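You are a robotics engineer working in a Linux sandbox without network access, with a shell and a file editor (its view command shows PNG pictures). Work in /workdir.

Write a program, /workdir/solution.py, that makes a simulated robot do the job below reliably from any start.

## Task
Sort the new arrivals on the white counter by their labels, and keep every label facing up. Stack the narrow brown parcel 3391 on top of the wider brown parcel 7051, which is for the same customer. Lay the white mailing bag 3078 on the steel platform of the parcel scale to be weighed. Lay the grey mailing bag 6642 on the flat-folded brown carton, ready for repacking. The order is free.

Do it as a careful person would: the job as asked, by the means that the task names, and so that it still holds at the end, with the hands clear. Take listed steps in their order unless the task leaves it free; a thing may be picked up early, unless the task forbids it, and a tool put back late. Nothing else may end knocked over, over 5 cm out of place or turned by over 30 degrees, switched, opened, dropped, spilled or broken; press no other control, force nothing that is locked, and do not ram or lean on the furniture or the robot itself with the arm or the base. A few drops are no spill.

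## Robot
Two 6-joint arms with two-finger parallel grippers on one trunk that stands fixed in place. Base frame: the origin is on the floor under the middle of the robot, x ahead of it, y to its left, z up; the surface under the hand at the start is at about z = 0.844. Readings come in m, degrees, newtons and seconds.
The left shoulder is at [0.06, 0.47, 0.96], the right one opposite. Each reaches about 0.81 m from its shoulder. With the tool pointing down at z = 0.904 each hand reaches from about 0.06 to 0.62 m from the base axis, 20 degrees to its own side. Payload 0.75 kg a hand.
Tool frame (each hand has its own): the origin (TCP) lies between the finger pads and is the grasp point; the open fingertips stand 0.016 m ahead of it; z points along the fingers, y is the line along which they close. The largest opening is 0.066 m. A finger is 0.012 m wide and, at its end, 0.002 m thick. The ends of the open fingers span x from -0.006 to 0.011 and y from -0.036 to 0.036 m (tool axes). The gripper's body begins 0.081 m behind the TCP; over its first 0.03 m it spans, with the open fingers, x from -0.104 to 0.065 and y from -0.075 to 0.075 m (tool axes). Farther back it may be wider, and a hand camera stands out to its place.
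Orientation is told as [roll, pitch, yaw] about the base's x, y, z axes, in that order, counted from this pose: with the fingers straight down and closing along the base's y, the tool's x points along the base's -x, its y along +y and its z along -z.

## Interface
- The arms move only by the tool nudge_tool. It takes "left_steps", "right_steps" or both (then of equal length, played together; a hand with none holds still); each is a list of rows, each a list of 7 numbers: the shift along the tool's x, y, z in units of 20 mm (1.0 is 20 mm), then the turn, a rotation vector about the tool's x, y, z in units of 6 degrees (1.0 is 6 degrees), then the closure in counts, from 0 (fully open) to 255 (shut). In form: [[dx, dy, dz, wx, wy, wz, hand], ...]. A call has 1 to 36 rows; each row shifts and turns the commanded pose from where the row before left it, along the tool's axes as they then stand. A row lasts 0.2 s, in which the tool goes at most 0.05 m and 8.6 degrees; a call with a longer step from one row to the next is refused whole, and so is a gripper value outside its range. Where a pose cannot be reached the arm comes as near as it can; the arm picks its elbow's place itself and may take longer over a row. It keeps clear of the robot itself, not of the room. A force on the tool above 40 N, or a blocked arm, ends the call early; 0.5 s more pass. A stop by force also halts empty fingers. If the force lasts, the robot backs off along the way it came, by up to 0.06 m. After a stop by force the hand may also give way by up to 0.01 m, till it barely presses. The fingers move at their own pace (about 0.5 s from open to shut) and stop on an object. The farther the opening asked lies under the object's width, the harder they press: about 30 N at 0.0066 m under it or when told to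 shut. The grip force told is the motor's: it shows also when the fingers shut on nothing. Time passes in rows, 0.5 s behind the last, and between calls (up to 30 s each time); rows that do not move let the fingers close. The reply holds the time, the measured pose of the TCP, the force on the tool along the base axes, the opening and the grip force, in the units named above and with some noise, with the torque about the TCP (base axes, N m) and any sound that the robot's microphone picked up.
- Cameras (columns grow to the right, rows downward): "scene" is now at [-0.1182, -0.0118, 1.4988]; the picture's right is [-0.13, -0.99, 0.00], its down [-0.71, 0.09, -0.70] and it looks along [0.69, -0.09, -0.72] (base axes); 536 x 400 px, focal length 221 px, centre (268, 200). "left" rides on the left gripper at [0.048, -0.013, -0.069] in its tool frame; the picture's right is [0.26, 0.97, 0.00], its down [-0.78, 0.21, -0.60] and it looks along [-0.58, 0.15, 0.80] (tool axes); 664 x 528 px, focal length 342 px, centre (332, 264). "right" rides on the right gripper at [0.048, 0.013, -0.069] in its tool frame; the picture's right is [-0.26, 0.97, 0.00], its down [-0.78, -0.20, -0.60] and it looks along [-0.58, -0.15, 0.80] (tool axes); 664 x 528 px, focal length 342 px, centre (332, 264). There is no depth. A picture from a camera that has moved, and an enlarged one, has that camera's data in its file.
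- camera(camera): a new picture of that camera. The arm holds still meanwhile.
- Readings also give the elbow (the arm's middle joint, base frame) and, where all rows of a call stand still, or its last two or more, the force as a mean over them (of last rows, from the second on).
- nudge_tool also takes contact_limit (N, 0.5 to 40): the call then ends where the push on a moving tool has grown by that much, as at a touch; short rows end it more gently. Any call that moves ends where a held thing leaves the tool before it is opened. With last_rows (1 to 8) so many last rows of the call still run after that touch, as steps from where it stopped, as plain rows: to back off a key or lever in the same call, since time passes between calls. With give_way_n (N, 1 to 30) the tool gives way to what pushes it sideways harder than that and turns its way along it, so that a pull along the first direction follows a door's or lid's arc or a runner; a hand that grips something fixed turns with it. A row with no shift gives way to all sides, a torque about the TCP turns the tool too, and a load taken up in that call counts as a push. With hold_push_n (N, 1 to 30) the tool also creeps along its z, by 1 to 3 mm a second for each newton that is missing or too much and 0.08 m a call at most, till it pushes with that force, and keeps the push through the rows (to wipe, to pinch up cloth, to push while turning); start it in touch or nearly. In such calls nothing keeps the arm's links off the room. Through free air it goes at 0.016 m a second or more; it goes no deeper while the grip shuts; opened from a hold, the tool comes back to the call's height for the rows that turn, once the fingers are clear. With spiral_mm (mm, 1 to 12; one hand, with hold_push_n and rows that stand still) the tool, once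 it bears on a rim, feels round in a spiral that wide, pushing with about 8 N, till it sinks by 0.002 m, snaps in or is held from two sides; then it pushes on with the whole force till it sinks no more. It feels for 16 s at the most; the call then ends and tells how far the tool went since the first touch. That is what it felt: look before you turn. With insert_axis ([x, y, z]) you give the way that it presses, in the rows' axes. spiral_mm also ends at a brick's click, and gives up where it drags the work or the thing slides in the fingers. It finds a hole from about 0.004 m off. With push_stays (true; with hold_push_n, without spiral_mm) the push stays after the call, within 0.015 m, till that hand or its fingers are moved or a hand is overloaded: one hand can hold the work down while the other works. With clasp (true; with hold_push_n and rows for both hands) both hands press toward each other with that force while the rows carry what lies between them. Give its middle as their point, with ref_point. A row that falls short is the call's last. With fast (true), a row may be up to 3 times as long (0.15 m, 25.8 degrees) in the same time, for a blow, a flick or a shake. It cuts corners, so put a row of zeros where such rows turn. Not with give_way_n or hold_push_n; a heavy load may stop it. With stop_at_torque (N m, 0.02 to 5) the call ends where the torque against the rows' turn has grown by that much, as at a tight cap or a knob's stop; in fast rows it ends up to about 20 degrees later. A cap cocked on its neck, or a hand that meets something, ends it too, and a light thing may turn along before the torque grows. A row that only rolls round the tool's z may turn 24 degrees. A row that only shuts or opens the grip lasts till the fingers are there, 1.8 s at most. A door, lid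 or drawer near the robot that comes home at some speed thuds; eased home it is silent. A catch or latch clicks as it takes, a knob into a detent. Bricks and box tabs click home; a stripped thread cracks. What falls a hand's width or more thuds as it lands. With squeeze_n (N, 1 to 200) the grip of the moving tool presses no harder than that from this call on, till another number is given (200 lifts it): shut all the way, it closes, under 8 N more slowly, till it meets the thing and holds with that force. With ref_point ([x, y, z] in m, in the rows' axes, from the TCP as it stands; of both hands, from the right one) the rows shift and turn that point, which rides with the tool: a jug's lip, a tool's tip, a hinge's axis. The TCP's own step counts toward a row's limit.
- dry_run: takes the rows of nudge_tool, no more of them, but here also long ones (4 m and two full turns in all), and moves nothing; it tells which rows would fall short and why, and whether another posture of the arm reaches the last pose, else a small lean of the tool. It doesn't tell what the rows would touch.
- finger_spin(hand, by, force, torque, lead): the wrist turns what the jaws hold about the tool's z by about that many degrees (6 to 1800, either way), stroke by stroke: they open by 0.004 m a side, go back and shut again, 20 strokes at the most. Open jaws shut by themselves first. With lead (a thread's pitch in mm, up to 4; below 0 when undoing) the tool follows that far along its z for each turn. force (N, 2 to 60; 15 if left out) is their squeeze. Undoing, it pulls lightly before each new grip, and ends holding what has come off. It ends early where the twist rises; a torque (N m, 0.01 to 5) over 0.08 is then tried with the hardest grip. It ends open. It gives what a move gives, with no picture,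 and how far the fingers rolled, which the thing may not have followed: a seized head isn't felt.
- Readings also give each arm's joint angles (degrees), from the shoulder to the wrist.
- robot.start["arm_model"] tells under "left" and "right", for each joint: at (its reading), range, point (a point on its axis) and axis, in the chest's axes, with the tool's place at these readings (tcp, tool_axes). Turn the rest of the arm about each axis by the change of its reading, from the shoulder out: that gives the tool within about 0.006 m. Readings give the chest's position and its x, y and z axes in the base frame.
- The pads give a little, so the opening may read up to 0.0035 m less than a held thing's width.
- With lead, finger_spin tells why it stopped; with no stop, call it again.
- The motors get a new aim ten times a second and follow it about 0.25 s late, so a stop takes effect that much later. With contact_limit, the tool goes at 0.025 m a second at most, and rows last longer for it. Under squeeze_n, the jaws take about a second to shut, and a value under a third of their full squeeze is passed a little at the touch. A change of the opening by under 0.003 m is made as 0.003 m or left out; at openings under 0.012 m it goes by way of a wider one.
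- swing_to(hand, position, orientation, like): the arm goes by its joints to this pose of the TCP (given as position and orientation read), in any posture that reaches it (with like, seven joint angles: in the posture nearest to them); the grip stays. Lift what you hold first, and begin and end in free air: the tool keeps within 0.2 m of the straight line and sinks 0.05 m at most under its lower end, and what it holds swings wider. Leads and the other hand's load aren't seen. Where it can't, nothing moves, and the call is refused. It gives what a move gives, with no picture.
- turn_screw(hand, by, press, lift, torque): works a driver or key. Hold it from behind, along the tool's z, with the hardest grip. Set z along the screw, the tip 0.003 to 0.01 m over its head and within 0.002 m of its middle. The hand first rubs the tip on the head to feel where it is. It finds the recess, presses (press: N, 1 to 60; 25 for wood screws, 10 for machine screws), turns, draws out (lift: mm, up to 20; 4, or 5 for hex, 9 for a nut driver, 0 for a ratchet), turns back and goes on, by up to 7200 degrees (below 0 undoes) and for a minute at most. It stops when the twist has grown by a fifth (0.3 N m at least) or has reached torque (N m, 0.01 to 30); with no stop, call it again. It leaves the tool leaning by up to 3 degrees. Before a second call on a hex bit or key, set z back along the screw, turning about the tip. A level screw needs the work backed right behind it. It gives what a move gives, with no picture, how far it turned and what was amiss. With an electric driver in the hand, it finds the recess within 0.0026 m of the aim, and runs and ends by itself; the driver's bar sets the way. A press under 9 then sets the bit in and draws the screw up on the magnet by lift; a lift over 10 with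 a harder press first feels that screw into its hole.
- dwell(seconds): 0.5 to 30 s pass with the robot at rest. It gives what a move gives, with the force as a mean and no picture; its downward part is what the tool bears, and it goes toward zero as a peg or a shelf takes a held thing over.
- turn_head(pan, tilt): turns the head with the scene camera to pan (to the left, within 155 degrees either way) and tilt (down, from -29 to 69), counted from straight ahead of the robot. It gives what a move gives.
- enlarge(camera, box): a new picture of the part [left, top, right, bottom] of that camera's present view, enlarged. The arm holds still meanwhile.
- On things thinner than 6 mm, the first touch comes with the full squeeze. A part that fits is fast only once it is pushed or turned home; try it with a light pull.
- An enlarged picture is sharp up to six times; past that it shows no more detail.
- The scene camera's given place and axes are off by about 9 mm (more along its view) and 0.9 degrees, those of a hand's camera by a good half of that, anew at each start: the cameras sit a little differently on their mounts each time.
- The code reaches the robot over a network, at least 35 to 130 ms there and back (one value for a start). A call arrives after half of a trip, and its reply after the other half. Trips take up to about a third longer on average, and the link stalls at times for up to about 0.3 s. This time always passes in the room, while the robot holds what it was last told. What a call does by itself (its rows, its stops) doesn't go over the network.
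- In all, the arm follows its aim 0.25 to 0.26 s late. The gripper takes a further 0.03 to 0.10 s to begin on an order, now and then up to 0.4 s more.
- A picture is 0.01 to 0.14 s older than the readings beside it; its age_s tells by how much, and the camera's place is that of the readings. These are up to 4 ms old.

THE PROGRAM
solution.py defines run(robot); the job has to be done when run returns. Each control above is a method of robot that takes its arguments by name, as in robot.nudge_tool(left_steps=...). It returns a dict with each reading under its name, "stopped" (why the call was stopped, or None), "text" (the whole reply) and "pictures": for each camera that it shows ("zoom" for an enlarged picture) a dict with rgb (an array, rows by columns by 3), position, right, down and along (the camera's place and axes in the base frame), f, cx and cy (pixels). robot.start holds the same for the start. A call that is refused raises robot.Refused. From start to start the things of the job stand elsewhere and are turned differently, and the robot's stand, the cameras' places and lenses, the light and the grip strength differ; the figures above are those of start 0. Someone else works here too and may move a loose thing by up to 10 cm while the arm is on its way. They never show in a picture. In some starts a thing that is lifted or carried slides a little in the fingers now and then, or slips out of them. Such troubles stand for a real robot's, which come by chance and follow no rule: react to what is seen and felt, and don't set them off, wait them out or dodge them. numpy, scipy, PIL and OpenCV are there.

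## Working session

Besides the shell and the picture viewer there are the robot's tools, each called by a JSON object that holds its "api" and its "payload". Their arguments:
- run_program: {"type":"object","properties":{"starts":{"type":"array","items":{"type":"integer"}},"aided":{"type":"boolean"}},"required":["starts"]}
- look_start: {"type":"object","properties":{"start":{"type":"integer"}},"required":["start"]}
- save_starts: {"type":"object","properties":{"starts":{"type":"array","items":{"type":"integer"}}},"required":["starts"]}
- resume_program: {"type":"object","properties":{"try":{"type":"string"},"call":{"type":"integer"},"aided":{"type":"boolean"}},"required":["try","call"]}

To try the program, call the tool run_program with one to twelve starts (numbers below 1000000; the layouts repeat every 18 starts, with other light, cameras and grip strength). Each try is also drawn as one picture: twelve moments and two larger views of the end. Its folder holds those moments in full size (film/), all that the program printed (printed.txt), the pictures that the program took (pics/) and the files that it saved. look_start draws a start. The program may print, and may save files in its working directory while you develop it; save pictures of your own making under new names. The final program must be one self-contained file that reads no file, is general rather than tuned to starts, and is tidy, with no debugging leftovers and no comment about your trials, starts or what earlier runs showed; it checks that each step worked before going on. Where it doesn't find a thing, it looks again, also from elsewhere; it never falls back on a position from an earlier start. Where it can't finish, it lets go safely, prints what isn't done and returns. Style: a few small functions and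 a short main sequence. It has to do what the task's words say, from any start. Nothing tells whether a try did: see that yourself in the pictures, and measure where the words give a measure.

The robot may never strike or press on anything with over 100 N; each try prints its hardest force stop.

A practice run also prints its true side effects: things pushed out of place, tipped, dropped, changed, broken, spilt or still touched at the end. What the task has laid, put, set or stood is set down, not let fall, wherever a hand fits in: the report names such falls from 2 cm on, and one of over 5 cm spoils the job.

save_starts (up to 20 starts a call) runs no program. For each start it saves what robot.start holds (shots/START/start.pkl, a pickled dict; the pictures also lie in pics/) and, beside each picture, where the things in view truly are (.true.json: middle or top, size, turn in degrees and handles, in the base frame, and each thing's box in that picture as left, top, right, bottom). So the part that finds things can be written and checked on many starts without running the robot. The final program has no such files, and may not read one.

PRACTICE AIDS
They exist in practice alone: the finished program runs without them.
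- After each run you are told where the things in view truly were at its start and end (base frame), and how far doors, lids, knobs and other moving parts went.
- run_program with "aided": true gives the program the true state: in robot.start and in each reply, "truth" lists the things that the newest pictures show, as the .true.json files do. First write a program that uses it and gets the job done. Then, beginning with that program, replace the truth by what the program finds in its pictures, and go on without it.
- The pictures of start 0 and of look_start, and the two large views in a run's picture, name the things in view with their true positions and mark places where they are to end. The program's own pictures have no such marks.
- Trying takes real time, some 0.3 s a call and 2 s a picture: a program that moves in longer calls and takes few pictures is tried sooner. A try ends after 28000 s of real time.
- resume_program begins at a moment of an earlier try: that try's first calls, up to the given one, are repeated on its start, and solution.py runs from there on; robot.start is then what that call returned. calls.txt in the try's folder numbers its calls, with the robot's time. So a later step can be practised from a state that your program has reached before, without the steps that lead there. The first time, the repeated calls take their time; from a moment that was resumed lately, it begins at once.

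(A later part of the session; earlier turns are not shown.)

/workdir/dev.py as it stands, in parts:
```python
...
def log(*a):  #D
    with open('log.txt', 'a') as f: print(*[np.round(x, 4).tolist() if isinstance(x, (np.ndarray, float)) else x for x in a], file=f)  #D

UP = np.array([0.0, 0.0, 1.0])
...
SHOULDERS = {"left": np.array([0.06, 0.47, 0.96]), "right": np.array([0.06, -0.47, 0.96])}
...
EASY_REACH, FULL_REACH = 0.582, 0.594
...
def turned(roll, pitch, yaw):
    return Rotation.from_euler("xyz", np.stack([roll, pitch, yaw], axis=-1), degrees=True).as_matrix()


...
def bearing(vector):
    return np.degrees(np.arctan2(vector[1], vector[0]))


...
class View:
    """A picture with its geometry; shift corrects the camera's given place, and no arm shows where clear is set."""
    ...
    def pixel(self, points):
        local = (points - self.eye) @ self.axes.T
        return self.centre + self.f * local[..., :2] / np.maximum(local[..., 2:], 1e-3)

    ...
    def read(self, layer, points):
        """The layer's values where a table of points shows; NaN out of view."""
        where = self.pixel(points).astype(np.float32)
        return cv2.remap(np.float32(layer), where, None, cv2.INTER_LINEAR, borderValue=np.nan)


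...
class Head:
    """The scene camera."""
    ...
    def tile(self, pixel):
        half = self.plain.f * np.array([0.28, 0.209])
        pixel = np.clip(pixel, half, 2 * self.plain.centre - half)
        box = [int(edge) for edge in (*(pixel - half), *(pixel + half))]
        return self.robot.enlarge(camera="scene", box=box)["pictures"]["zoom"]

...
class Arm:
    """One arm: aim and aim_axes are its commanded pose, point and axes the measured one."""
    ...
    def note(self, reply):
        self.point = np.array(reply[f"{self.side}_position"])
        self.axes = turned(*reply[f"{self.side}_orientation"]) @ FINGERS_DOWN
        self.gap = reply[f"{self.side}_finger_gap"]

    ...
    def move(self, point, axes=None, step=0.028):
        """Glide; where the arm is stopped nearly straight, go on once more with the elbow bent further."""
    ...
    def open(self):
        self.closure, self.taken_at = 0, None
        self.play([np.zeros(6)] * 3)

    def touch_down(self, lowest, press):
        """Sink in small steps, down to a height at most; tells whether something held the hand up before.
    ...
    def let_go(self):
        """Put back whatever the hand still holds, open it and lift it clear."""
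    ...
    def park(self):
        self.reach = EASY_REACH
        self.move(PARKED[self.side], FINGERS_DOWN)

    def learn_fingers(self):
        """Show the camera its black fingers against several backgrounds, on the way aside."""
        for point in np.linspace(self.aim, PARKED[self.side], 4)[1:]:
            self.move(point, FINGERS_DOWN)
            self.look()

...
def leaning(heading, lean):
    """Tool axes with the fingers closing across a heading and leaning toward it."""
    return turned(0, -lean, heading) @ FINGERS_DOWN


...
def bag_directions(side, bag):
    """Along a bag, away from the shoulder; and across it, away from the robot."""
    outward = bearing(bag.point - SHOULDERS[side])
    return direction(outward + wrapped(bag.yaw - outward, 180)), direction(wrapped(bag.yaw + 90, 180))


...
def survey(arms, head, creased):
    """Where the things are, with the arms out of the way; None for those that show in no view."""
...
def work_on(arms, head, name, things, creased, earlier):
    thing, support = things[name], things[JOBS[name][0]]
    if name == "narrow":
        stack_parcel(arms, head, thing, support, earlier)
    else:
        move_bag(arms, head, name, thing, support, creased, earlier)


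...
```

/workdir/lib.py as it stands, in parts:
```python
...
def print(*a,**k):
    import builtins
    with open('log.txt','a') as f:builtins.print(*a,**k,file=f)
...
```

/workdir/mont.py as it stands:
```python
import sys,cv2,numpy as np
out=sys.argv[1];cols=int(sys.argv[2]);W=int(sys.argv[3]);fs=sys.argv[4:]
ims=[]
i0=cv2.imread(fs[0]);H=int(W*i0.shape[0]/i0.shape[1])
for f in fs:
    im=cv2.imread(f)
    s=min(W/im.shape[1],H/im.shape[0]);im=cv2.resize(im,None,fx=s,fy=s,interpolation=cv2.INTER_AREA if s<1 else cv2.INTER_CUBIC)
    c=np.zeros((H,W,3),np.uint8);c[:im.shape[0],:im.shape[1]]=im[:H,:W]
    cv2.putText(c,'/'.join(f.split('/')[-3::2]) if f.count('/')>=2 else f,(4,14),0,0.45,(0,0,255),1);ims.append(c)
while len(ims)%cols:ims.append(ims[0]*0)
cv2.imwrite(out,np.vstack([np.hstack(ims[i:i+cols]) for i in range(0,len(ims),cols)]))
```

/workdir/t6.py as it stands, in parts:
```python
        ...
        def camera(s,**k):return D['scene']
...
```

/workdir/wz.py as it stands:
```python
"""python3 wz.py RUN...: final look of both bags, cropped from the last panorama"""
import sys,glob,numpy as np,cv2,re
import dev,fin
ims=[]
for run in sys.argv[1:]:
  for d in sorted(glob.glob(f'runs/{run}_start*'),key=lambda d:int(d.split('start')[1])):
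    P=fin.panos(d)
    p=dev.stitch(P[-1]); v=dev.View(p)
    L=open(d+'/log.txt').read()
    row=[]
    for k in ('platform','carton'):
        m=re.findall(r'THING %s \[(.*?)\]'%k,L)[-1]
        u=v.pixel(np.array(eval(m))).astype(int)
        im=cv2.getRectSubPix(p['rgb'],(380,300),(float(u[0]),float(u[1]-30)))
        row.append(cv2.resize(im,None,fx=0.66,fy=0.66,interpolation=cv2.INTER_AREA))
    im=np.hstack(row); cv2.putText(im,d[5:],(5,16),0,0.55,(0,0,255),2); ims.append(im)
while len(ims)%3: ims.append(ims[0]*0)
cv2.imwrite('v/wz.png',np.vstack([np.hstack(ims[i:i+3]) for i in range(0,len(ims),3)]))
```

View /workdir/v/m.png

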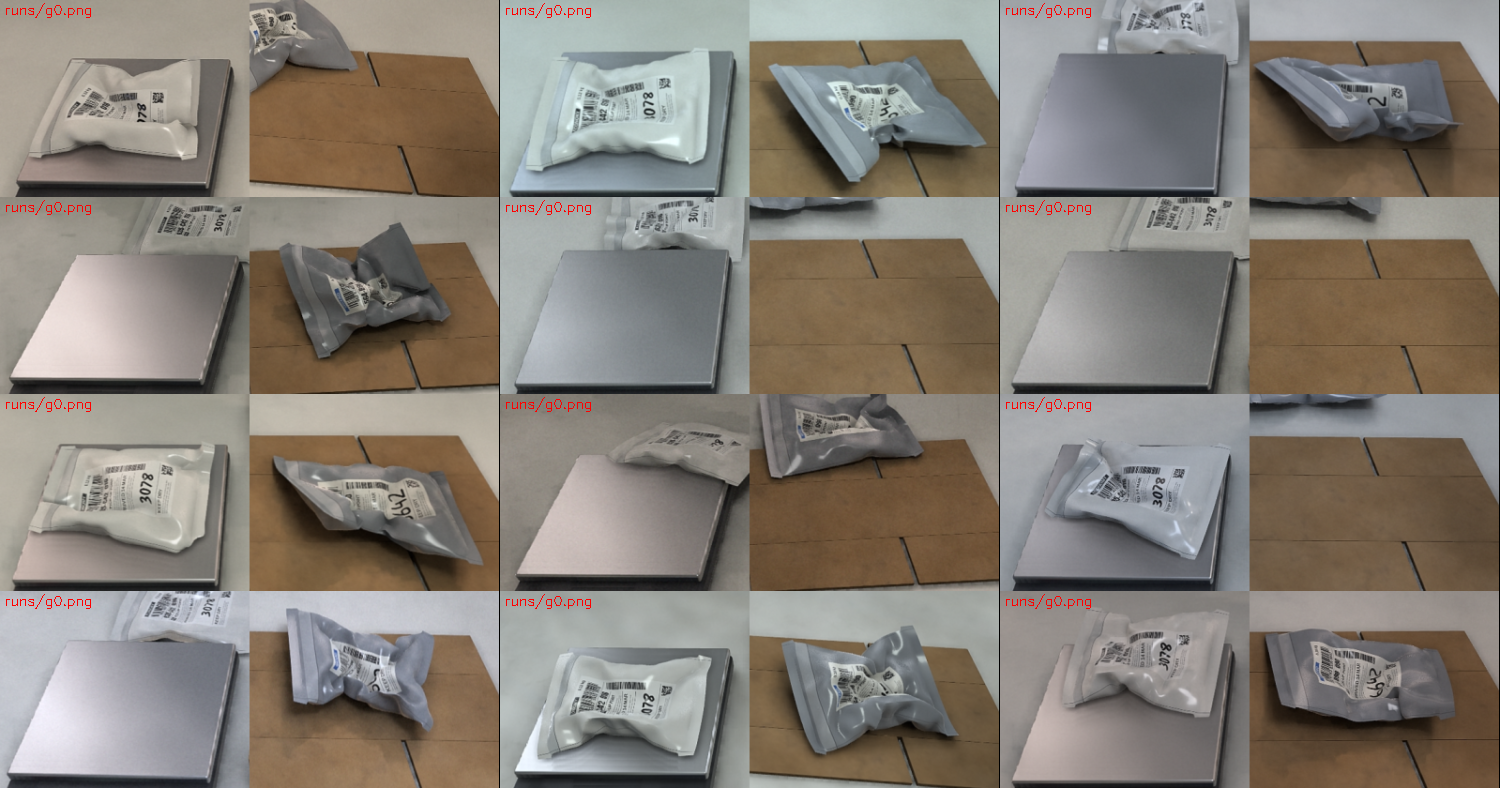

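```bash
cd /workdir && for s in 80010 70002 80009; do echo == $s; tail -22 runs/057_start$s/calls.txt | head -12 | cut -c1-100; grep -n "^target" runs/057_start$s/log.txt | tail -1; grep -A7 "^target" runs/057_start$s/log.txt | tail -7 | cut -c1-170; grep "^glance" runs/057_start$s/log.txt | tail -1; done
```

```text
== 80010
125 125.5 s nudge_tool
126 126.3 s nudge_tool
127 128.0 s nudge_tool
128 131.8 s nudge_tool
129 133.9 s nudge_tool
130 134.0 s enlarge
131 135.8 s nudge_tool
132 138.2 s nudge_tool
133 139.6 s nudge_tool
134 141.9 s nudge_tool
135 143.5 s nudge_tool
136 143.6 s enlarge
197:target [0.3809, -0.3701, 0.85] glance [0.381, -0.3702, 0.85] -90.3413
  r 135.8 aim [0.4174, -0.3607, 0.98] err [1.6, 1.9, -7.3] [0.1, 1.4, 0.1] F [16.7, 5.2, 2.0] gap 0.0065 32.7 q [17, 6, 0, 99, 0, 76, -73]  
  r 138.2 aim [0.3344, -0.3607, 0.928] err [1.1, 1.5, -2.5] [0.1, 0.9, 0.4] F [14.3, 5.1, 1.0] gap 0.0075 32.8 q [22, -5, 0, 122, 0, 63, -69]  
  r 139.6 aim [0.3604, -0.3607, 0.89] err [-3.7, 0.1, 1.7] [0.3, 0.3, 0.5] F [-12.1, -3.9, 1.0] gap 0.0073 33.1 q [20, 2, 0, 122, 0, 56, -71]  
  r 141.9 aim [0.3604, -0.3607, 0.89] err [-3.4, 0.5, 1.4] [0.4, 0.3, 1.1] F [6.2, 3.9, 2.5] gap 0.066 0.0 q [20, 2, 0, 122, 0, 56, -71]  
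  r 143.5 aim [0.3604, -0.3607, 1.01] err [-0.6, 0.9, -8.6] [0.1, 1.4, 0.3] F [-2.3, 0.3, -8.8] gap 0.066 0.2 q [20, -5, 0, 108, 0, 79, -71]  
glance [-0.0086, -0.0111, 0.0077]
  patch [0.4073, -0.3856, 0.87] 987 0.6245 0.8092 -0.0777
glance [-0.0086, -0.0111, 0.0077]
== 70002
118 125.8 s nudge_tool
119 126.6 s nudge_tool
120 129.0 s nudge_tool
121 132.9 s nudge_tool
122 135.1 s nudge_tool
123 135.2 s enlarge
124 137.1 s nudge_tool
125 139.5 s nudge_tool
126 140.9 s nudge_tool
127 143.3 s nudge_tool
128 144.9 s nudge_tool
129 145.0 s enlarge
179:target [0.3818, -0.3762, 0.85] glance [0.3819, -0.3763, 0.85] 90.2538
  r 137.1 aim [0.4167, -0.365, 0.98] err [1.0, 1.0, -3.8] [0.4, 1.0, -0.3] F [15.6, 4.4, 3.2] gap 0.011 23.4 q [16, 5, 0, 100, 1, 76, -76]  
  r 139.5 aim [0.3338, -0.3686, 0.928] err [1.5, 2.3, -1.7] [0.3, 0.8, -0.3] F [15.1, 4.0, 0.4] gap 0.0108 22.3 q [20, -6, 0, 123, 0, 63, -72]  
  r 140.9 aim [0.3598, -0.3674, 0.89] err [-4.8, 1.6, 1.6] [0.5, 0.1, 0.1] F [-12.7, -2.8, 0.2] gap 0.0108 23.5 q [19, 1, 0, 123, 0, 56, -74]  
  r 143.3 aim [0.3598, -0.3674, 0.89] err [-4.7, 1.7, 1.1] [0.5, 0.1, 0.1] F [5.3, 1.9, 1.4] gap 0.0659 0.0 q [19, 1, 0, 123, 1, 56, -74]  
  r 144.9 aim [0.3598, -0.3674, 1.01] err [-1.9, -1.1, -10.2] [0.2, 1.2, 0.1] F [-1.0, 0.0, -9.1] gap 0.0659 0.0 q [18, -6, 0, 109, 1, 79, -74]  
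glance [-0.0048, -0.0073, 0.0242]
  patch [0.4181, -0.3768, 0.87] 682 0.8159 0.7772 -0.0664
glance [-0.0048, -0.0073, 0.0242]
== 80009
123 127.1 s nudge_tool
124 128.0 s nudge_tool
125 130.4 s nudge_tool
126 134.2 s nudge_tool
127 136.6 s nudge_tool
128 136.7 s enlarge
129 138.4 s nudge_tool
130 140.8 s nudge_tool
131 142.2 s nudge_tool
132 144.8 s nudge_tool
133 146.4 s nudge_tool
134 146.4 s enlarge
189:target [0.4793, -0.4227, 0.85] glance [0.4761, -0.4224, 0.85] -93.8001
  r 138.4 aim [0.5128, -0.4216, 0.98] err [-0.2, -0.0, -14.0] [0.8, 2.1, 0.0] F [20.4, -2.7, -0.8] gap 0.0022 7.1 q [-7, 20, 0, 87, 31, 76, -94]  
  r 140.8 aim [0.4298, -0.4216, 0.928] err [-0.5, 2.3, -6.4] [0.9, 1.5, 0.2] F [14.2, -2.7, -1.2] gap 0.0022 7.5 q [-8, 8, 0, 112, 34, 64, -105]  
  r 142.2 aim [0.4558, -0.4216, 0.89] err [-4.6, 1.8, 1.3] [0.9, 0.5, -0.3] F [-13.5, 0.0, 2.5] gap 0.0022 6.6 q [-8, 14, 0, 110, 36, 60, -107]  
  r 144.8 aim [0.4558, -0.4216, 0.89] err [-4.3, 1.8, 1.2] [0.9, 0.5, -0.3] F [-4.3, 1.0, -1.2] gap 0.0659 0.0 q [-8, 15, 0, 110, 36, 60, -107]  
  r 146.4 aim [0.4558, -0.4216, 1.01] err [-2.2, 1.0, -12.4] [1.2, 2.0, -0.1] F [-1.2, 0.9, -8.4] gap 0.0661 0.1 q [-8, 7, 0, 98, 32, 77, -95]  
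glance [0.02, 0.0153, -0.0009]
  patch [0.5166, -0.4288, 0.87] 1424 0.7745 0.7958 -0.0386
glance [0.02, 0.0153, -0.0009]
```

```bash
cd /workdir && cat > s2.py <<'EOF'

import os
def run(robot):
    a=Arm.__new__(Arm); a.robot,a.side,a.reach,a.closure,a.taken_at=robot,'right',EASY_REACH,255,None
    a.note(robot.start); a.aim=a.point+[0.004,-0.001,-0.0015]; a.aim_axes=a.axes
    head=Head(robot); head.plain=View(robot.camera(camera='scene')['pictures']['scene'])
    ims=[]; p0=a.aim.copy(); ax=a.aim_axes.copy()
    def snap(away=False):
        if away:
            here=a.aim.copy(); a.move(here+[-0.05,-0.12,0.06])
        t=head.tile(head.plain.pixel(p0+[0.03,0,0]));v=View(t);u=v.pixel(p0+[0.03,0,0.01])
        ims.append(cv2.resize(cv2.getRectSubPix(t['rgb'],(380,300),(float(u[0]),float(u[1]))),(304,240),interpolation=cv2.INTER_AREA))
        if away: a.move(here)
    snap()
    print(a.touch_down(0.85,0.012),a.point); snap()
    a.open(); a.move(p0+0.12*UP); snap(True)
    a.closure=255; a.move(p0+0.12*UP+[0.02,0,0],turned(0,0,90)@ax); a.move(a.aim-0.08*UP)
    print(a.touch_down(0.85,0.012),a.point); snap()
    a.open(); a.move(p0+0.12*UP); snap(True)
    for s in (1,-1):
        a.move(p0+[0.01,s*0.055,0.12],ax); a.move(a.aim-0.08*UP); print(a.touch_down(0.85,0.012),a.point); snap()
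        a.move(a.aim+0.12*UP)
    snap(True)
    cv2.imwrite('seq.png',np.vstack([np.hstack(ims[:4]),np.hstack(ims[4:])])[...,::-1])
EOF
cat dev.py s2.py > solution.py
```

```text
(no output)
```

{"api": "resume_program", "payload": {"try": "057_start80010", "call": 133}}

```text
start 80010: the program ran to its end; ended at 226 s after 94 calls; force stops 0; side effects: none; picture: runs/060_start80010/film.png
truly, at the start (base frame, m): parcel middle [0.368, -0.059, 0.881], turned 175.0 degrees; parcel middle [0.557, -0.042, 0.891], turned -128.0 degrees; mailing bag middle [0.624, 0.199, 0.854]; scale platform top [0.399, 0.23, 0.888], turned -90.0 degrees; mailing bag middle [0.641, -0.33, 0.857]; flat-folded carton middle [0.38, -0.37, 0.847], turned -90.0 degrees; scale tare key middle [0.254, 0.15, 0.877], slid to -0.0 (shut 0.0, open 0.002); parcel scale middle [0.37, 0.23, 0.866], turned -90.0 degrees; scale power switch middle [0.255, 0.315, 0.879], turned to 12.0 degrees (shut -12.0, open 12.0)
truly, at the end (base frame, m): parcel middle [0.567, -0.042, 0.976], turned -130.0 degrees; parcel middle [0.557, -0.042, 0.891], turned -128.0 degrees; mailing bag middle [0.409, 0.231, 0.911]; scale platform top [0.399, 0.23, 0.888], turned -90.0 degrees; mailing bag middle [0.375, -0.352, 0.873]; flat-folded carton middle [0.38, -0.37, 0.847], turned -90.0 degrees; scale power switch middle [0.255, 0.315, 0.879], turned to 12.0 degrees (shut -12.0, open 12.0); parcel scale middle [0.37, 0.23, 0.866], turned -90.0 degrees; scale tare key middle [0.254, 0.15, 0.877], slid to -0.0 (shut 0.0, open 0.002)
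truly, parts that move: scale tare key slides from 0 (shut) to 2 (open) mm: -0 at the start, -0 to -0 on the way, -0 at the end; scale power switch turns from -12 (shut) to 12 (open) degrees: 12 at the start, 12 to 12 on the way, 12 at the end
True [ 0.3676 -0.3563  0.8688]
True [ 0.3883 -0.3578  0.8677]
True [ 0.3751 -0.305   0.8684]
True [ 0.3761 -0.4163  0.8688]
```

{"api": "resume_program", "payload": {"try": "057_start70002", "call": 126}}

```text
start 70002: the program ran to its end; ended at 233 s after 95 calls; force stops 0; side effects: none; picture: runs/061_start70002/film.png
truly, at the start (base frame, m): parcel middle [0.368, -0.059, 0.881], turned 175.0 degrees; parcel middle [0.557, -0.042, 0.891], turned -128.0 degrees; mailing bag middle [0.624, 0.198, 0.854]; scale platform top [0.399, 0.23, 0.888], turned -90.0 degrees; mailing bag middle [0.641, -0.33, 0.857]; flat-folded carton middle [0.38, -0.37, 0.847], turned -90.0 degrees; scale tare key middle [0.254, 0.15, 0.877], slid to -0.0 (shut 0.0, open 0.002); parcel scale middle [0.37, 0.23, 0.866], turned -90.0 degrees; scale power switch middle [0.255, 0.315, 0.879], turned to 12.0 degrees (shut -12.0, open 12.0)
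truly, at the end (base frame, m): parcel middle [0.562, -0.042, 0.976], turned -136.0 degrees; parcel middle [0.557, -0.042, 0.891], turned -128.0 degrees; mailing bag middle [0.396, 0.238, 0.907]; scale platform top [0.399, 0.23, 0.888], turned -90.0 degrees; mailing bag middle [0.377, -0.382, 0.875]; flat-folded carton middle [0.38, -0.37, 0.847], turned -90.0 degrees; scale power switch middle [0.255, 0.315, 0.879], turned to 12.0 degrees (shut -12.0, open 12.0); parcel scale middle [0.37, 0.23, 0.866], turned -90.0 degrees; scale tare key middle [0.254, 0.15, 0.877], slid to -0.0 (shut 0.0, open 0.002)
truly, parts that move: scale tare key slides from 0 (shut) to 2 (open) mm: -0 at the start, -0 to -0 on the way, -0 at the end; scale power switch turns from -12 (shut) to 12 (open) degrees: 12 at the start, 12 to 12 on the way, 12 at the end
True [ 0.3663 -0.3621  0.8714]
True [ 0.3875 -0.3642  0.8682]
True [ 0.3745 -0.3117  0.8683]
True [ 0.3745 -0.422   0.8685]
```

```bash
cd /workdir && ls runs | tail -3 && python3 -c "
import cv2,numpy as np
cv2.imwrite('v/m.png',np.vstack([cv2.imread(f'runs/{r}/seq.png') for r in ('060_start80010','061_start70002')]))"
```

```text
059_start85014
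060_start80010
061_start70002
```

View /workdir/v/m.png

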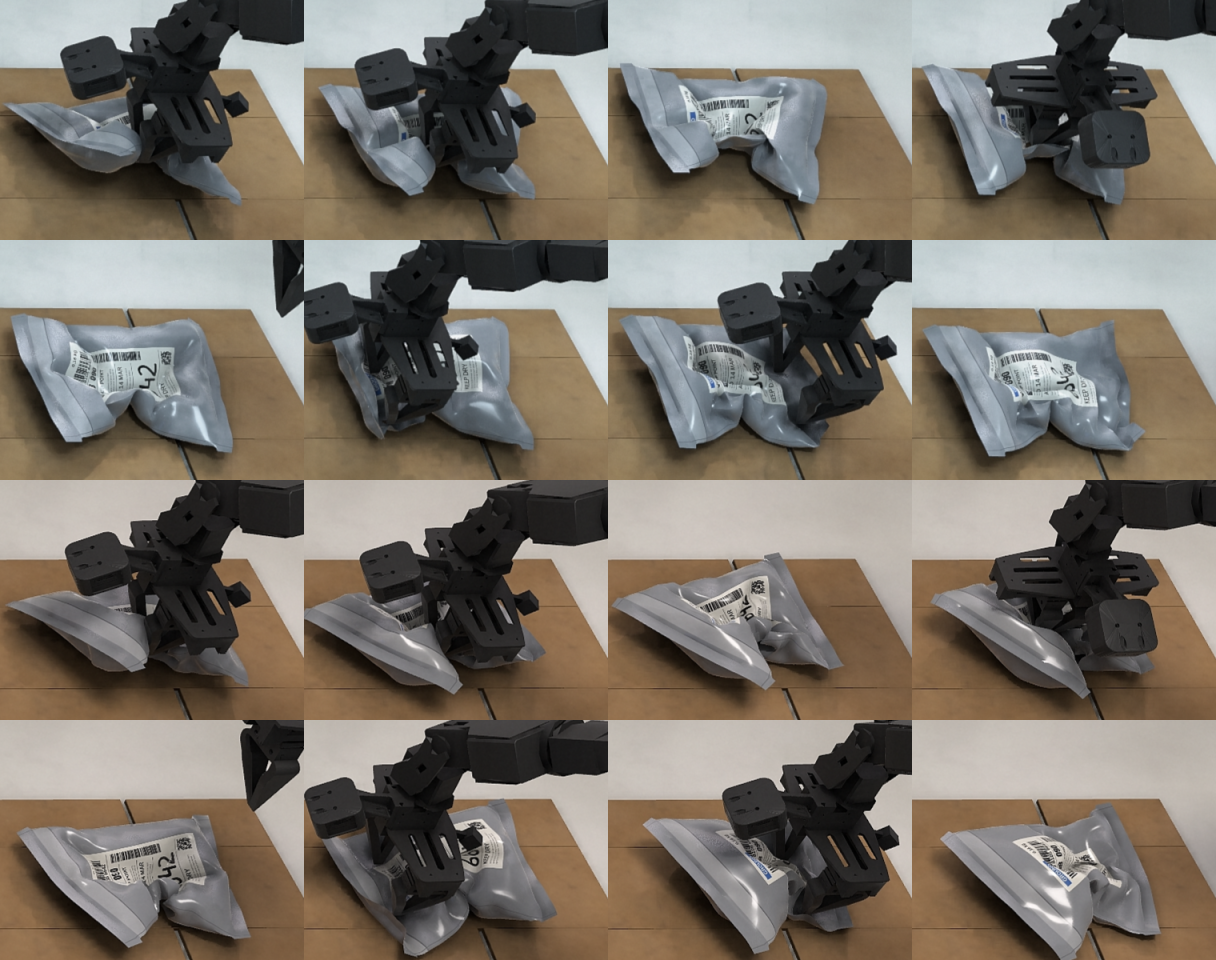

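```bash
cd /workdir && cat > s3.py <<'EOF'

IMS=[]
def snap(head,p):
    t=head.tile(head.plain.pixel(p-head.shift));v=View(t,head.shift);u=v.pixel(p+0.03*UP)
    IMS.append(cv2.resize(cv2.getRectSubPix(t['rgb'],(380,300),(float(u[0]),float(u[1]))),(266,210),interpolation=cv2.INTER_AREA))
_lay=lay_bag
def lay_bag(arm, head, bag, target, find_target):
    _lay(arm, head, bag, target, find_target)
    along, across = bag_directions(arm.side, bag)
    print(arm.touch_down(target.point[2]+0.005,0.012), round((arm.point[2]-target.point[2])*1000))
    arm.open(); arm.move(arm.aim+0.12*UP); arm.park(); snap(head,target.point)
    arm.closure=255
    p=target.point+0.008*along+0.004*across
    arm.move(p+0.13*UP,leaning(bearing(across),0))
    arm.move(p+0.045*UP,step=0.012)
    print(arm.touch_down(target.point[2]+0.005,0.012), round((arm.point[2]-target.point[2])*1000))
def run(robot):
    arms = {side: Arm(robot, side) for side in SHOULDERS};head=Head(robot)
    for a in arms.values(): a.learn_fingers()
    things=survey(arms,head,{})
    for name,sup,sd in (('white','platform','left'),('grey','carton','right')):
        try: work_on(arms,head,name,things,{},0)
        except Setback as e:
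            print(name,e); arms[sd].let_go()
        arms[sd].park()
        snap(head,things[sup].point)
        if len(IMS)%2: IMS.append(IMS[-1]*0)
    cv2.imwrite('g0.png',np.hstack(IMS)[...,::-1])
EOF
cat dev.py s3.py > solution.py; python3 -c "
for b in (86000,):
    print([next(n for n in range(b,b+40) if n%18==l) for l in (0,4,5,8,11,17,2,14)])"
```

```text
[86004, 86008, 86009, 86012, 86015, 86003, 86006, 86000]
```

{"api": "run_program", "payload": {"starts": [86004,86008,86009,86012,86015,86003,86006,86000]}}

```text
start 86004: the program ran to its end; ended at 144 s after 116 calls; force stops 1, the hardest at 40 N; side effects: none; picture: runs/062_start86004/film.png
truly, at the start (base frame, m): parcel middle [0.368, -0.059, 0.881], turned 175.0 degrees; parcel middle [0.557, -0.042, 0.891], turned -128.0 degrees; mailing bag middle [0.624, 0.198, 0.854]; scale platform top [0.399, 0.23, 0.888], turned -90.0 degrees; mailing bag middle [0.641, -0.33, 0.857]; flat-folded carton middle [0.38, -0.37, 0.847], turned -90.0 degrees; scale tare key middle [0.254, 0.15, 0.877], slid to -0.0 (shut 0.0, open 0.002); parcel scale middle [0.37, 0.23, 0.866], turned -90.0 degrees; scale power switch middle [0.255, 0.315, 0.879], turned to 12.0 degrees (shut -12.0, open 12.0)
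truly, at the end (base frame, m): parcel middle [0.368, -0.059, 0.881], turned 175.0 degrees; parcel middle [0.557, -0.042, 0.891], turned -128.0 degrees; mailing bag middle [0.429, 0.194, 0.908]; scale platform top [0.399, 0.23, 0.888], turned -90.0 degrees; mailing bag middle [0.419, -0.357, 0.872]; flat-folded carton middle [0.38, -0.37, 0.847], turned -90.0 degrees; scale power switch middle [0.255, 0.315, 0.879], turned to 12.0 degrees (shut -12.0, open 12.0); parcel scale middle [0.37, 0.23, 0.866], turned -90.0 degrees; scale tare key middle [0.254, 0.15, 0.877], slid to -0.0 (shut 0.0, open 0.002)
truly, parts that move: scale tare key slides from 0 (shut) to 2 (open) mm: -0 at the start, -0 to -0 on the way, -0 at the end; scale power switch turns from -12 (shut) to 12 (open) degrees: 12 at the start, 12 to 12 on the way, 12 at the end
True 26
True 39
True 23
True 20

start 86008: the program ran to its end; ended at 157 s after 129 calls; force stops 0; side effects: none; picture: runs/062_start86008/film.png
truly, at the start (base frame, m): parcel middle [0.396, -0.112, 0.881], turned 135.0 degrees; parcel middle [0.592, -0.085, 0.891], turned -172.0 degrees; mailing bag middle [0.624, 0.148, 0.854]; scale platform top [0.399, 0.18, 0.888], turned -90.0 degrees; mailing bag middle [0.641, -0.38, 0.857]; flat-folded carton middle [0.38, -0.42, 0.847], turned -90.0 degrees; scale tare key middle [0.254, 0.1, 0.877], slid to -0.0 (shut 0.0, open 0.002); parcel scale middle [0.37, 0.18, 0.866], turned -90.0 degrees; scale power switch middle [0.255, 0.265, 0.879], turned to 12.0 degrees (shut -12.0, open 12.0)
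truly, at the end (base frame, m): parcel middle [0.396, -0.112, 0.881], turned 135.0 degrees; parcel middle [0.592, -0.085, 0.891], turned -172.0 degrees; mailing bag middle [0.394, 0.147, 0.907]; scale platform top [0.399, 0.18, 0.888], turned -90.0 degrees; mailing bag middle [0.471, -0.447, 0.882]; flat-folded carton middle [0.38, -0.42, 0.847], turned -90.0 degrees; scale power switch middle [0.255, 0.265, 0.879], turned to 12.0 degrees (shut -12.0, open 12.0); parcel scale middle [0.37, 0.18, 0.866], turned -90.0 degrees; scale tare key middle [0.254, 0.1, 0.877], slid to -0.0 (shut 0.0, open 0.002)
truly, parts that move: scale tare key slides from 0 (shut) to 2 (open) mm: -0 at the start, -0 to -0 on the way, -0 at the end; scale power switch turns from -12 (shut) to 12 (open) degrees: 12 at the start, 12 to 12 on the way, 12 at the end
True 28
True 21
True 24
True 22

start 86009: the program ran to its end; ended at 153 s after 124 calls; force stops 0; side effects: none; picture: runs/062_start86009/film.png
truly, at the start (base frame, m): parcel middle [0.369, 0.084, 0.881], turned 74.0 degrees; parcel middle [0.651, 0.141, 0.891], turned 88.0 degrees; mailing bag middle [0.674, 0.349, 0.854]; scale platform top [0.449, 0.38, 0.888], turned -90.0 degrees; mailing bag middle [0.688, -0.182, 0.855]; flat-folded carton middle [0.46, -0.226, 0.847], turned -86.0 degrees; scale tare key middle [0.304, 0.3, 0.877], slid to -0.0 (shut 0.0, open 0.002); parcel scale middle [0.42, 0.38, 0.866], turned -90.0 degrees; scale power switch middle [0.305, 0.465, 0.879], turned to 12.0 degrees (shut -12.0, open 12.0)
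truly, at the end (base frame, m): parcel middle [0.369, 0.084, 0.881], turned 74.0 degrees; parcel middle [0.651, 0.141, 0.891], turned 88.0 degrees; mailing bag middle [0.432, 0.372, 0.912]; scale platform top [0.449, 0.38, 0.888], turned -90.0 degrees; mailing bag middle [0.377, -0.21, 0.869]; flat-folded carton middle [0.46, -0.226, 0.847], turned -86.0 degrees; scale power switch middle [0.305, 0.465, 0.879], turned to 12.0 degrees (shut -12.0, open 12.0); scale tare key middle [0.304, 0.3, 0.877], slid to -0.0 (shut 0.0, open 0.002); parcel scale middle [0.42, 0.38, 0.866], turned -90.0 degrees
truly, parts that move: scale tare key slides from 0 (shut) to 2 (open) mm: -0 at the start, -0 to -0 on the way, -0 at the end; scale power switch turns from -12 (shut) to 12 (open) degrees: 12 at the start, 12 to 12 on the way, 12 at the end
True 23
True 20
True 31
True 19

start 86012: the program ran to its end; ended at 152 s after 129 calls; force stops 0; side effects: none; picture: runs/062_start86012/film.png
truly, at the start (base frame, m): parcel middle [0.395, -0.016, 0.881], turned 44.0 degrees; parcel middle [0.619, -0.05, 0.891], turned 52.0 degrees; mailing bag middle [0.624, 0.198, 0.854]; scale platform top [0.399, 0.23, 0.888], turned -90.0 degrees; mailing bag middle [0.641, -0.33, 0.857]; flat-folded carton middle [0.38, -0.37, 0.847], turned -90.0 degrees; scale tare key middle [0.254, 0.15, 0.877], slid to -0.0 (shut 0.0, open 0.002); parcel scale middle [0.37, 0.23, 0.866], turned -90.0 degrees; scale power switch middle [0.255, 0.315, 0.879], turned to 12.0 degrees (shut -12.0, open 12.0)
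truly, at the end (base frame, m): parcel middle [0.395, -0.016, 0.881], turned 44.0 degrees; parcel middle [0.619, -0.05, 0.891], turned 52.0 degrees; mailing bag middle [0.394, 0.25, 0.902]; scale platform top [0.399, 0.23, 0.888], turned -90.0 degrees; mailing bag middle [0.378, -0.389, 0.878]; flat-folded carton middle [0.38, -0.37, 0.847], turned -90.0 degrees; scale power switch middle [0.255, 0.315, 0.879], turned to 12.0 degrees (shut -12.0, open 12.0); parcel scale middle [0.37, 0.23, 0.866], turned -90.0 degrees; scale tare key middle [0.254, 0.15, 0.877], slid to -0.0 (shut 0.0, open 0.002)
truly, parts that move: scale tare key slides from 0 (shut) to 2 (open) mm: -0 at the start, -0 to -0 on the way, -0 at the end; scale power switch turns from -12 (shut) to 12 (open) degrees: 12 at the start, 12 to 12 on the way, 12 at the end
True 18
True 17
True 22
True 22

start 86015: the program ran to its end; ended at 145 s after 125 calls; force stops 0; side effects: none; picture: runs/062_start86015/film.png
truly, at the start (base frame, m): parcel middle [0.321, 0.032, 0.881], turned 0.0 degrees; parcel middle [0.555, 0.028, 0.891], turned -75.0 degrees; mailing bag middle [0.624, 0.248, 0.854]; scale platform top [0.399, 0.28, 0.888], turned -90.0 degrees; mailing bag middle [0.641, -0.28, 0.857]; flat-folded carton middle [0.38, -0.32, 0.847], turned -90.0 degrees; scale tare key middle [0.254, 0.2, 0.877], slid to -0.0 (shut 0.0, open 0.002); parcel scale middle [0.37, 0.28, 0.866], turned -90.0 degrees; scale power switch middle [0.255, 0.365, 0.879], turned to 12.0 degrees (shut -12.0, open 12.0)
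truly, at the end (base frame, m): parcel middle [0.321, 0.032, 0.881], turned 0.0 degrees; parcel middle [0.555, 0.028, 0.891], turned -75.0 degrees; mailing bag middle [0.431, 0.277, 0.904]; scale platform top [0.399, 0.28, 0.888], turned -90.0 degrees; mailing bag middle [0.385, -0.326, 0.871]; flat-folded carton middle [0.375, -0.32, 0.847], turned -90.0 degrees; scale power switch middle [0.254, 0.365, 0.879], turned to 12.0 degrees (shut -12.0, open 12.0); parcel scale middle [0.37, 0.28, 0.866], turned -90.0 degrees; scale tare key middle [0.254, 0.2, 0.877], slid to -0.0 (shut 0.0, open 0.002)
truly, parts that move: scale tare key slides from 0 (shut) to 2 (open) mm: -0 at the start, -0 to -0 on the way, -0 at the end; scale power switch turns from -12 (shut) to 12 (open) degrees: 12 at the start, 12 to 12 on the way, 12 at the end
True 18
True 18
True 19
True 18

start 86003: the program ran to its end; ended at 140 s after 120 calls; force stops 0; side effects: none; picture: runs/062_start86003/film.png
truly, at the start (base frame, m): parcel middle [0.409, -0.015, 0.881], turned -24.0 degrees; parcel middle [0.63, 0.013, 0.891], turned 10.0 degrees; mailing bag middle [0.674, 0.249, 0.854]; scale platform top [0.449, 0.28, 0.888], turned -90.0 degrees; mailing bag middle [0.689, -0.283, 0.855]; flat-folded carton middle [0.467, -0.418, 0.847], turned -95.0 degrees; scale tare key middle [0.304, 0.2, 0.877], slid to -0.0 (shut 0.0, open 0.002); parcel scale middle [0.42, 0.28, 0.866], turned -90.0 degrees; scale power switch middle [0.305, 0.365, 0.879], turned to 12.0 degrees (shut -12.0, open 12.0)
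truly, at the end (base frame, m): parcel middle [0.409, -0.015, 0.881], turned -24.0 degrees; parcel middle [0.63, 0.013, 0.891], turned 10.0 degrees; mailing bag middle [0.456, 0.25, 0.907]; scale platform top [0.449, 0.28, 0.888], turned -90.0 degrees; mailing bag middle [0.487, -0.409, 0.869]; flat-folded carton middle [0.466, -0.418, 0.847], turned -95.0 degrees; scale power switch middle [0.305, 0.365, 0.879], turned to 12.0 degrees (shut -12.0, open 12.0); parcel scale middle [0.42, 0.28, 0.866], turned -90.0 degrees; scale tare key middle [0.304, 0.2, 0.877], slid to -0.0 (shut 0.0, open 0.002)
truly, parts that move: scale tare key slides from 0 (shut) to 2 (open) mm: -0 at the start, -0 to -0 on the way, -0 at the end; scale power switch turns from -12 (shut) to 12 (open) degrees: 12 at the start, 12 to 12 on the way, 12 at the end
True 31
True 19
True 26
True 18

start 86006: the program ran to its end; ended at 141 s after 123 calls; force stops 0; side effects: none; picture: runs/062_start86006/film.png
truly, at the start (base frame, m): parcel middle [0.309, -0.114, 0.881], turned 157.0 degrees; parcel middle [0.531, -0.09, 0.891], turned 164.0 degrees; mailing bag middle [0.624, 0.148, 0.854]; scale platform top [0.399, 0.18, 0.888], turned -90.0 degrees; mailing bag middle [0.638, -0.382, 0.855]; flat-folded carton middle [0.413, -0.419, 0.847], turned -85.0 degrees; scale tare key middle [0.254, 0.1, 0.877], slid to -0.0 (shut 0.0, open 0.002); parcel scale middle [0.37, 0.18, 0.866], turned -90.0 degrees; scale power switch middle [0.255, 0.265, 0.879], turned to 12.0 degrees (shut -12.0, open 12.0)
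truly, at the end (base frame, m): parcel middle [0.309, -0.114, 0.881], turned 157.0 degrees; parcel middle [0.531, -0.09, 0.891], turned 164.0 degrees; mailing bag middle [0.435, 0.175, 0.91]; scale platform top [0.399, 0.18, 0.888], turned -90.0 degrees; mailing bag middle [0.441, -0.417, 0.883]; flat-folded carton middle [0.413, -0.419, 0.847], turned -85.0 degrees; scale power switch middle [0.255, 0.265, 0.879], turned to 12.0 degrees (shut -12.0, open 12.0); parcel scale middle [0.37, 0.18, 0.866], turned -90.0 degrees; scale tare key middle [0.254, 0.1, 0.877], slid to -0.0 (shut 0.0, open 0.002)
truly, parts that move: scale tare key slides from 0 (shut) to 2 (open) mm: -0 at the start, -0 to -0 on the way, -0 at the end; scale power switch turns from -12 (shut) to 12 (open) degrees: 12 at the start, 12 to 12 on the way, 12 at the end
True 24
True 20
True 22
True 18

start 86000: the program ran to its end; ended at 156 s after 127 calls; force stops 1, the hardest at 40 N; side effects: none; picture: runs/062_start86000/film.png
truly, at the start (base frame, m): parcel middle [0.317, 0.005, 0.881], turned -75.0 degrees; parcel middle [0.55, 0.024, 0.891], turned 98.0 degrees; mailing bag middle [0.624, 0.248, 0.854]; scale platform top [0.399, 0.28, 0.888], turned -90.0 degrees; mailing bag middle [0.638, -0.282, 0.855]; flat-folded carton middle [0.368, -0.382, 0.847], turned 91.0 degrees; scale tare key middle [0.254, 0.2, 0.877], slid to -0.0 (shut 0.0, open 0.002); parcel scale middle [0.37, 0.28, 0.866], turned -90.0 degrees; scale power switch middle [0.255, 0.365, 0.879], turned to 12.0 degrees (shut -12.0, open 12.0)
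truly, at the end (base frame, m): parcel middle [0.317, 0.005, 0.881], turned -75.0 degrees; parcel middle [0.55, 0.024, 0.891], turned 98.0 degrees; mailing bag middle [0.406, 0.274, 0.902]; scale platform top [0.399, 0.28, 0.888], turned -90.0 degrees; mailing bag middle [0.374, -0.366, 0.877]; flat-folded carton middle [0.367, -0.382, 0.847], turned 91.0 degrees; scale power switch middle [0.255, 0.365, 0.879], turned to 12.0 degrees (shut -12.0, open 12.0); parcel scale middle [0.37, 0.28, 0.866], turned -90.0 degrees; scale tare key middle [0.254, 0.2, 0.877], slid to -0.0 (shut 0.0, open 0.002)
truly, parts that move: scale tare key slides from 0 (shut) to 2 (open) mm: -0 at the start, -0 to -0 on the way, -0 at the end; scale power switch turns from -12 (shut) to 12 (open) degrees: 12 at the start, 12 to 12 on the way, 12 at the end
True 19
True 18
True 20
True 20
```

```bash
cd /workdir && python3 mont.py v/m.png 2 860 $(ls -d runs/062_*/g0.png); ls -d runs/062_*
```

```text
runs/062_start86000
runs/062_start86003
runs/062_start86004
runs/062_start86006
runs/062_start86008
runs/062_start86009
runs/062_start86012
runs/062_start86015
```

View /workdir/v/m.png

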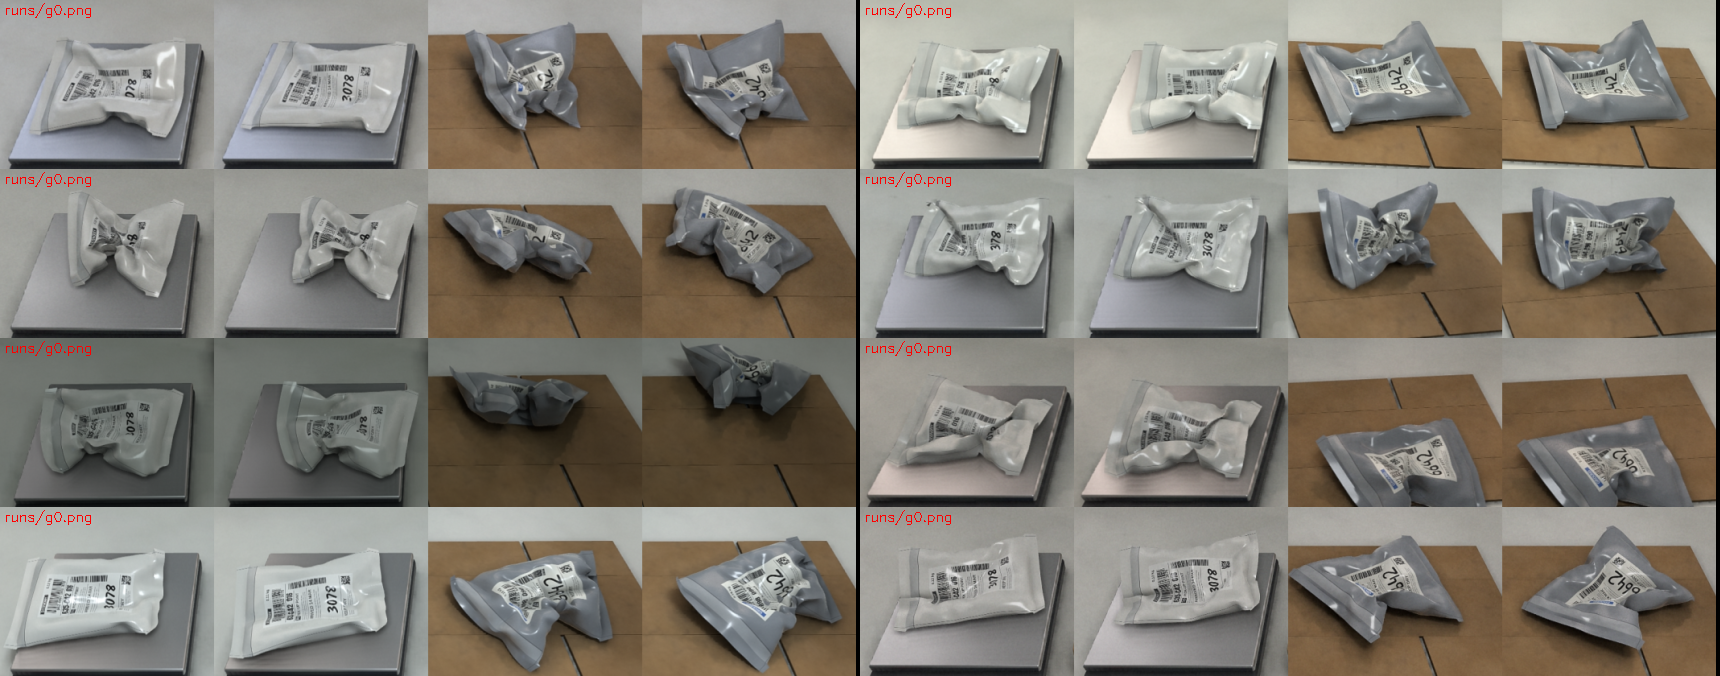

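```bash
cd /workdir && cat > la.py <<'EOF'
import sys,glob,re
for run in sys.argv[1:]:
  for d in sorted(glob.glob(f'runs/{run}_start*'),key=lambda d:int(d.split('start')[1])):
    L=open(d+'/log.txt').read()
    L=L[L.rfind('panorama'):]
    out=[]
    for k in ('white','grey'):
        m=re.findall(r'THING %s \[(.*?)\]'%k,L)
        if not m: out.append(None); continue
        p=eval(m[-1])
        c=[(abs(eval(a)[0]-p[0])+abs(eval(a)[1]-p[1]),int(n)) for a,n in re.findall(r'patch \[(.*?)\] (\d+)',L)]
        out.append(min(c)[1])
    print(d[5:],int(d.split('start')[1])%18,out)
EOF
python3 la.py 057 053; grep -m3 patch runs/057_start80010/log.txt
```

```text
057_start70002 0 [1559, 911]
057_start80001 9 [1672, 1833]
057_start80002 10 [2121, 1964]
057_start80003 11 [1810, 1956]
057_start80004 12 [1843, 1229]
057_start80005 13 [2122, 1955]
057_start80006 14 [1958, 1552]
057_start80007 15 [1756, 1463]
057_start80008 16 [1230, 1488]
057_start80009 17 [1918, 1314]
057_start80010 0 [1684, 958]
057_start80011 1 [2117, 1395]
053_start61037 17 [1936, 1623]
053_start70002 0 [1642, 1276]
053_start70004 2 [1748, 1843]
053_start70006 4 [671, 1015]
053_start70007 5 [1867, 2096]
053_start70010 8 [2036, 2639]
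053_start70013 11 [1551, 1345]
053_start70019 17 [1843, 1900]
053_start70020 0 [1821, 677]
053_start70022 2 [2322, 784]
053_start70024 4 [2518, 1437]
053_start70025 5 [1863, 2168]
  patch [0.6708, -0.0177, 0.87] 3034 0.464 0.8661 0.0371
  patch [0.632, 0.2172, 0.87] 2272 1.0 0.9464 0.0184
  patch [0.6515, -0.3143, 0.87] 1881 1.0 0.6743 -0.0875
```

```bash
cd /workdir && python3 wz.py 053 && for s in 70006 70020 70022; do tail -1 runs/053_start$s/calls.txt; grep "^THING \(white\|grey\)" runs/053_start$s/log.txt | tail -2; grep "^panorama" runs/053_start$s/log.txt | tail -1; done; for s in 70002 80010; do tail -1 runs/057_start$s/calls.txt; grep "^THING \(white\|grey\)" runs/057_start$s/log.txt | tail -2; grep "^panorama" runs/057_start$s/log.txt | tail -1; done; tail -1 runs/062_start86008/calls.txt
```

```text
167 185.2 s nudge_tool
THING white [0.3905, 0.1887, 0.93] 90.0
THING grey [0.4172, -0.4047, 0.886] 90.0
panorama [0.3786, -0.4226, 0.8486, 0.0, 0.0, -90.4472] 0.9536 [-0.0133, 0.0103, -0.008]
140 159.8 s enlarge
THING white [0.3955, 0.2126, 0.93] 90.0
THING grey [0.4195, -0.4033, 0.886] 92.5448
panorama [0.386, -0.3711, 0.85, 0.0, 0.0, -89.6955] 0.9505 [0.0209, 0.0095, -0.0189]
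194 210.9 s enlarge
THING white [0.4141, 0.185, 0.93] 90.0
THING grey [0.4593, -0.4115, 0.886] 92.0454
panorama [0.4153, -0.4225, 0.8487, 0.0, 0.0, 95.2408] 0.7361 [0.0115, 0.0065, -0.0123]
139 151.7 s enlarge
THING white [0.3827, 0.2345, 0.93] 90.0
THING grey [0.4008, -0.3757, 0.886] 92.4896
panorama [0.3819, -0.3763, 0.8499, 0.0, 0.0, 90.2076] 0.9606 [-0.005, -0.0073, 0.0244]
146 149.8 s enlarge
THING white [0.4029, 0.2319, 0.93] 86.1859
THING grey [0.3931, -0.3825, 0.886] 90.0
panorama [0.381, -0.3701, 0.85, 0.0, 0.0, 89.6188] 0.9553 [-0.0086, -0.0111, 0.0077]
129 156.8 s enlarge
```

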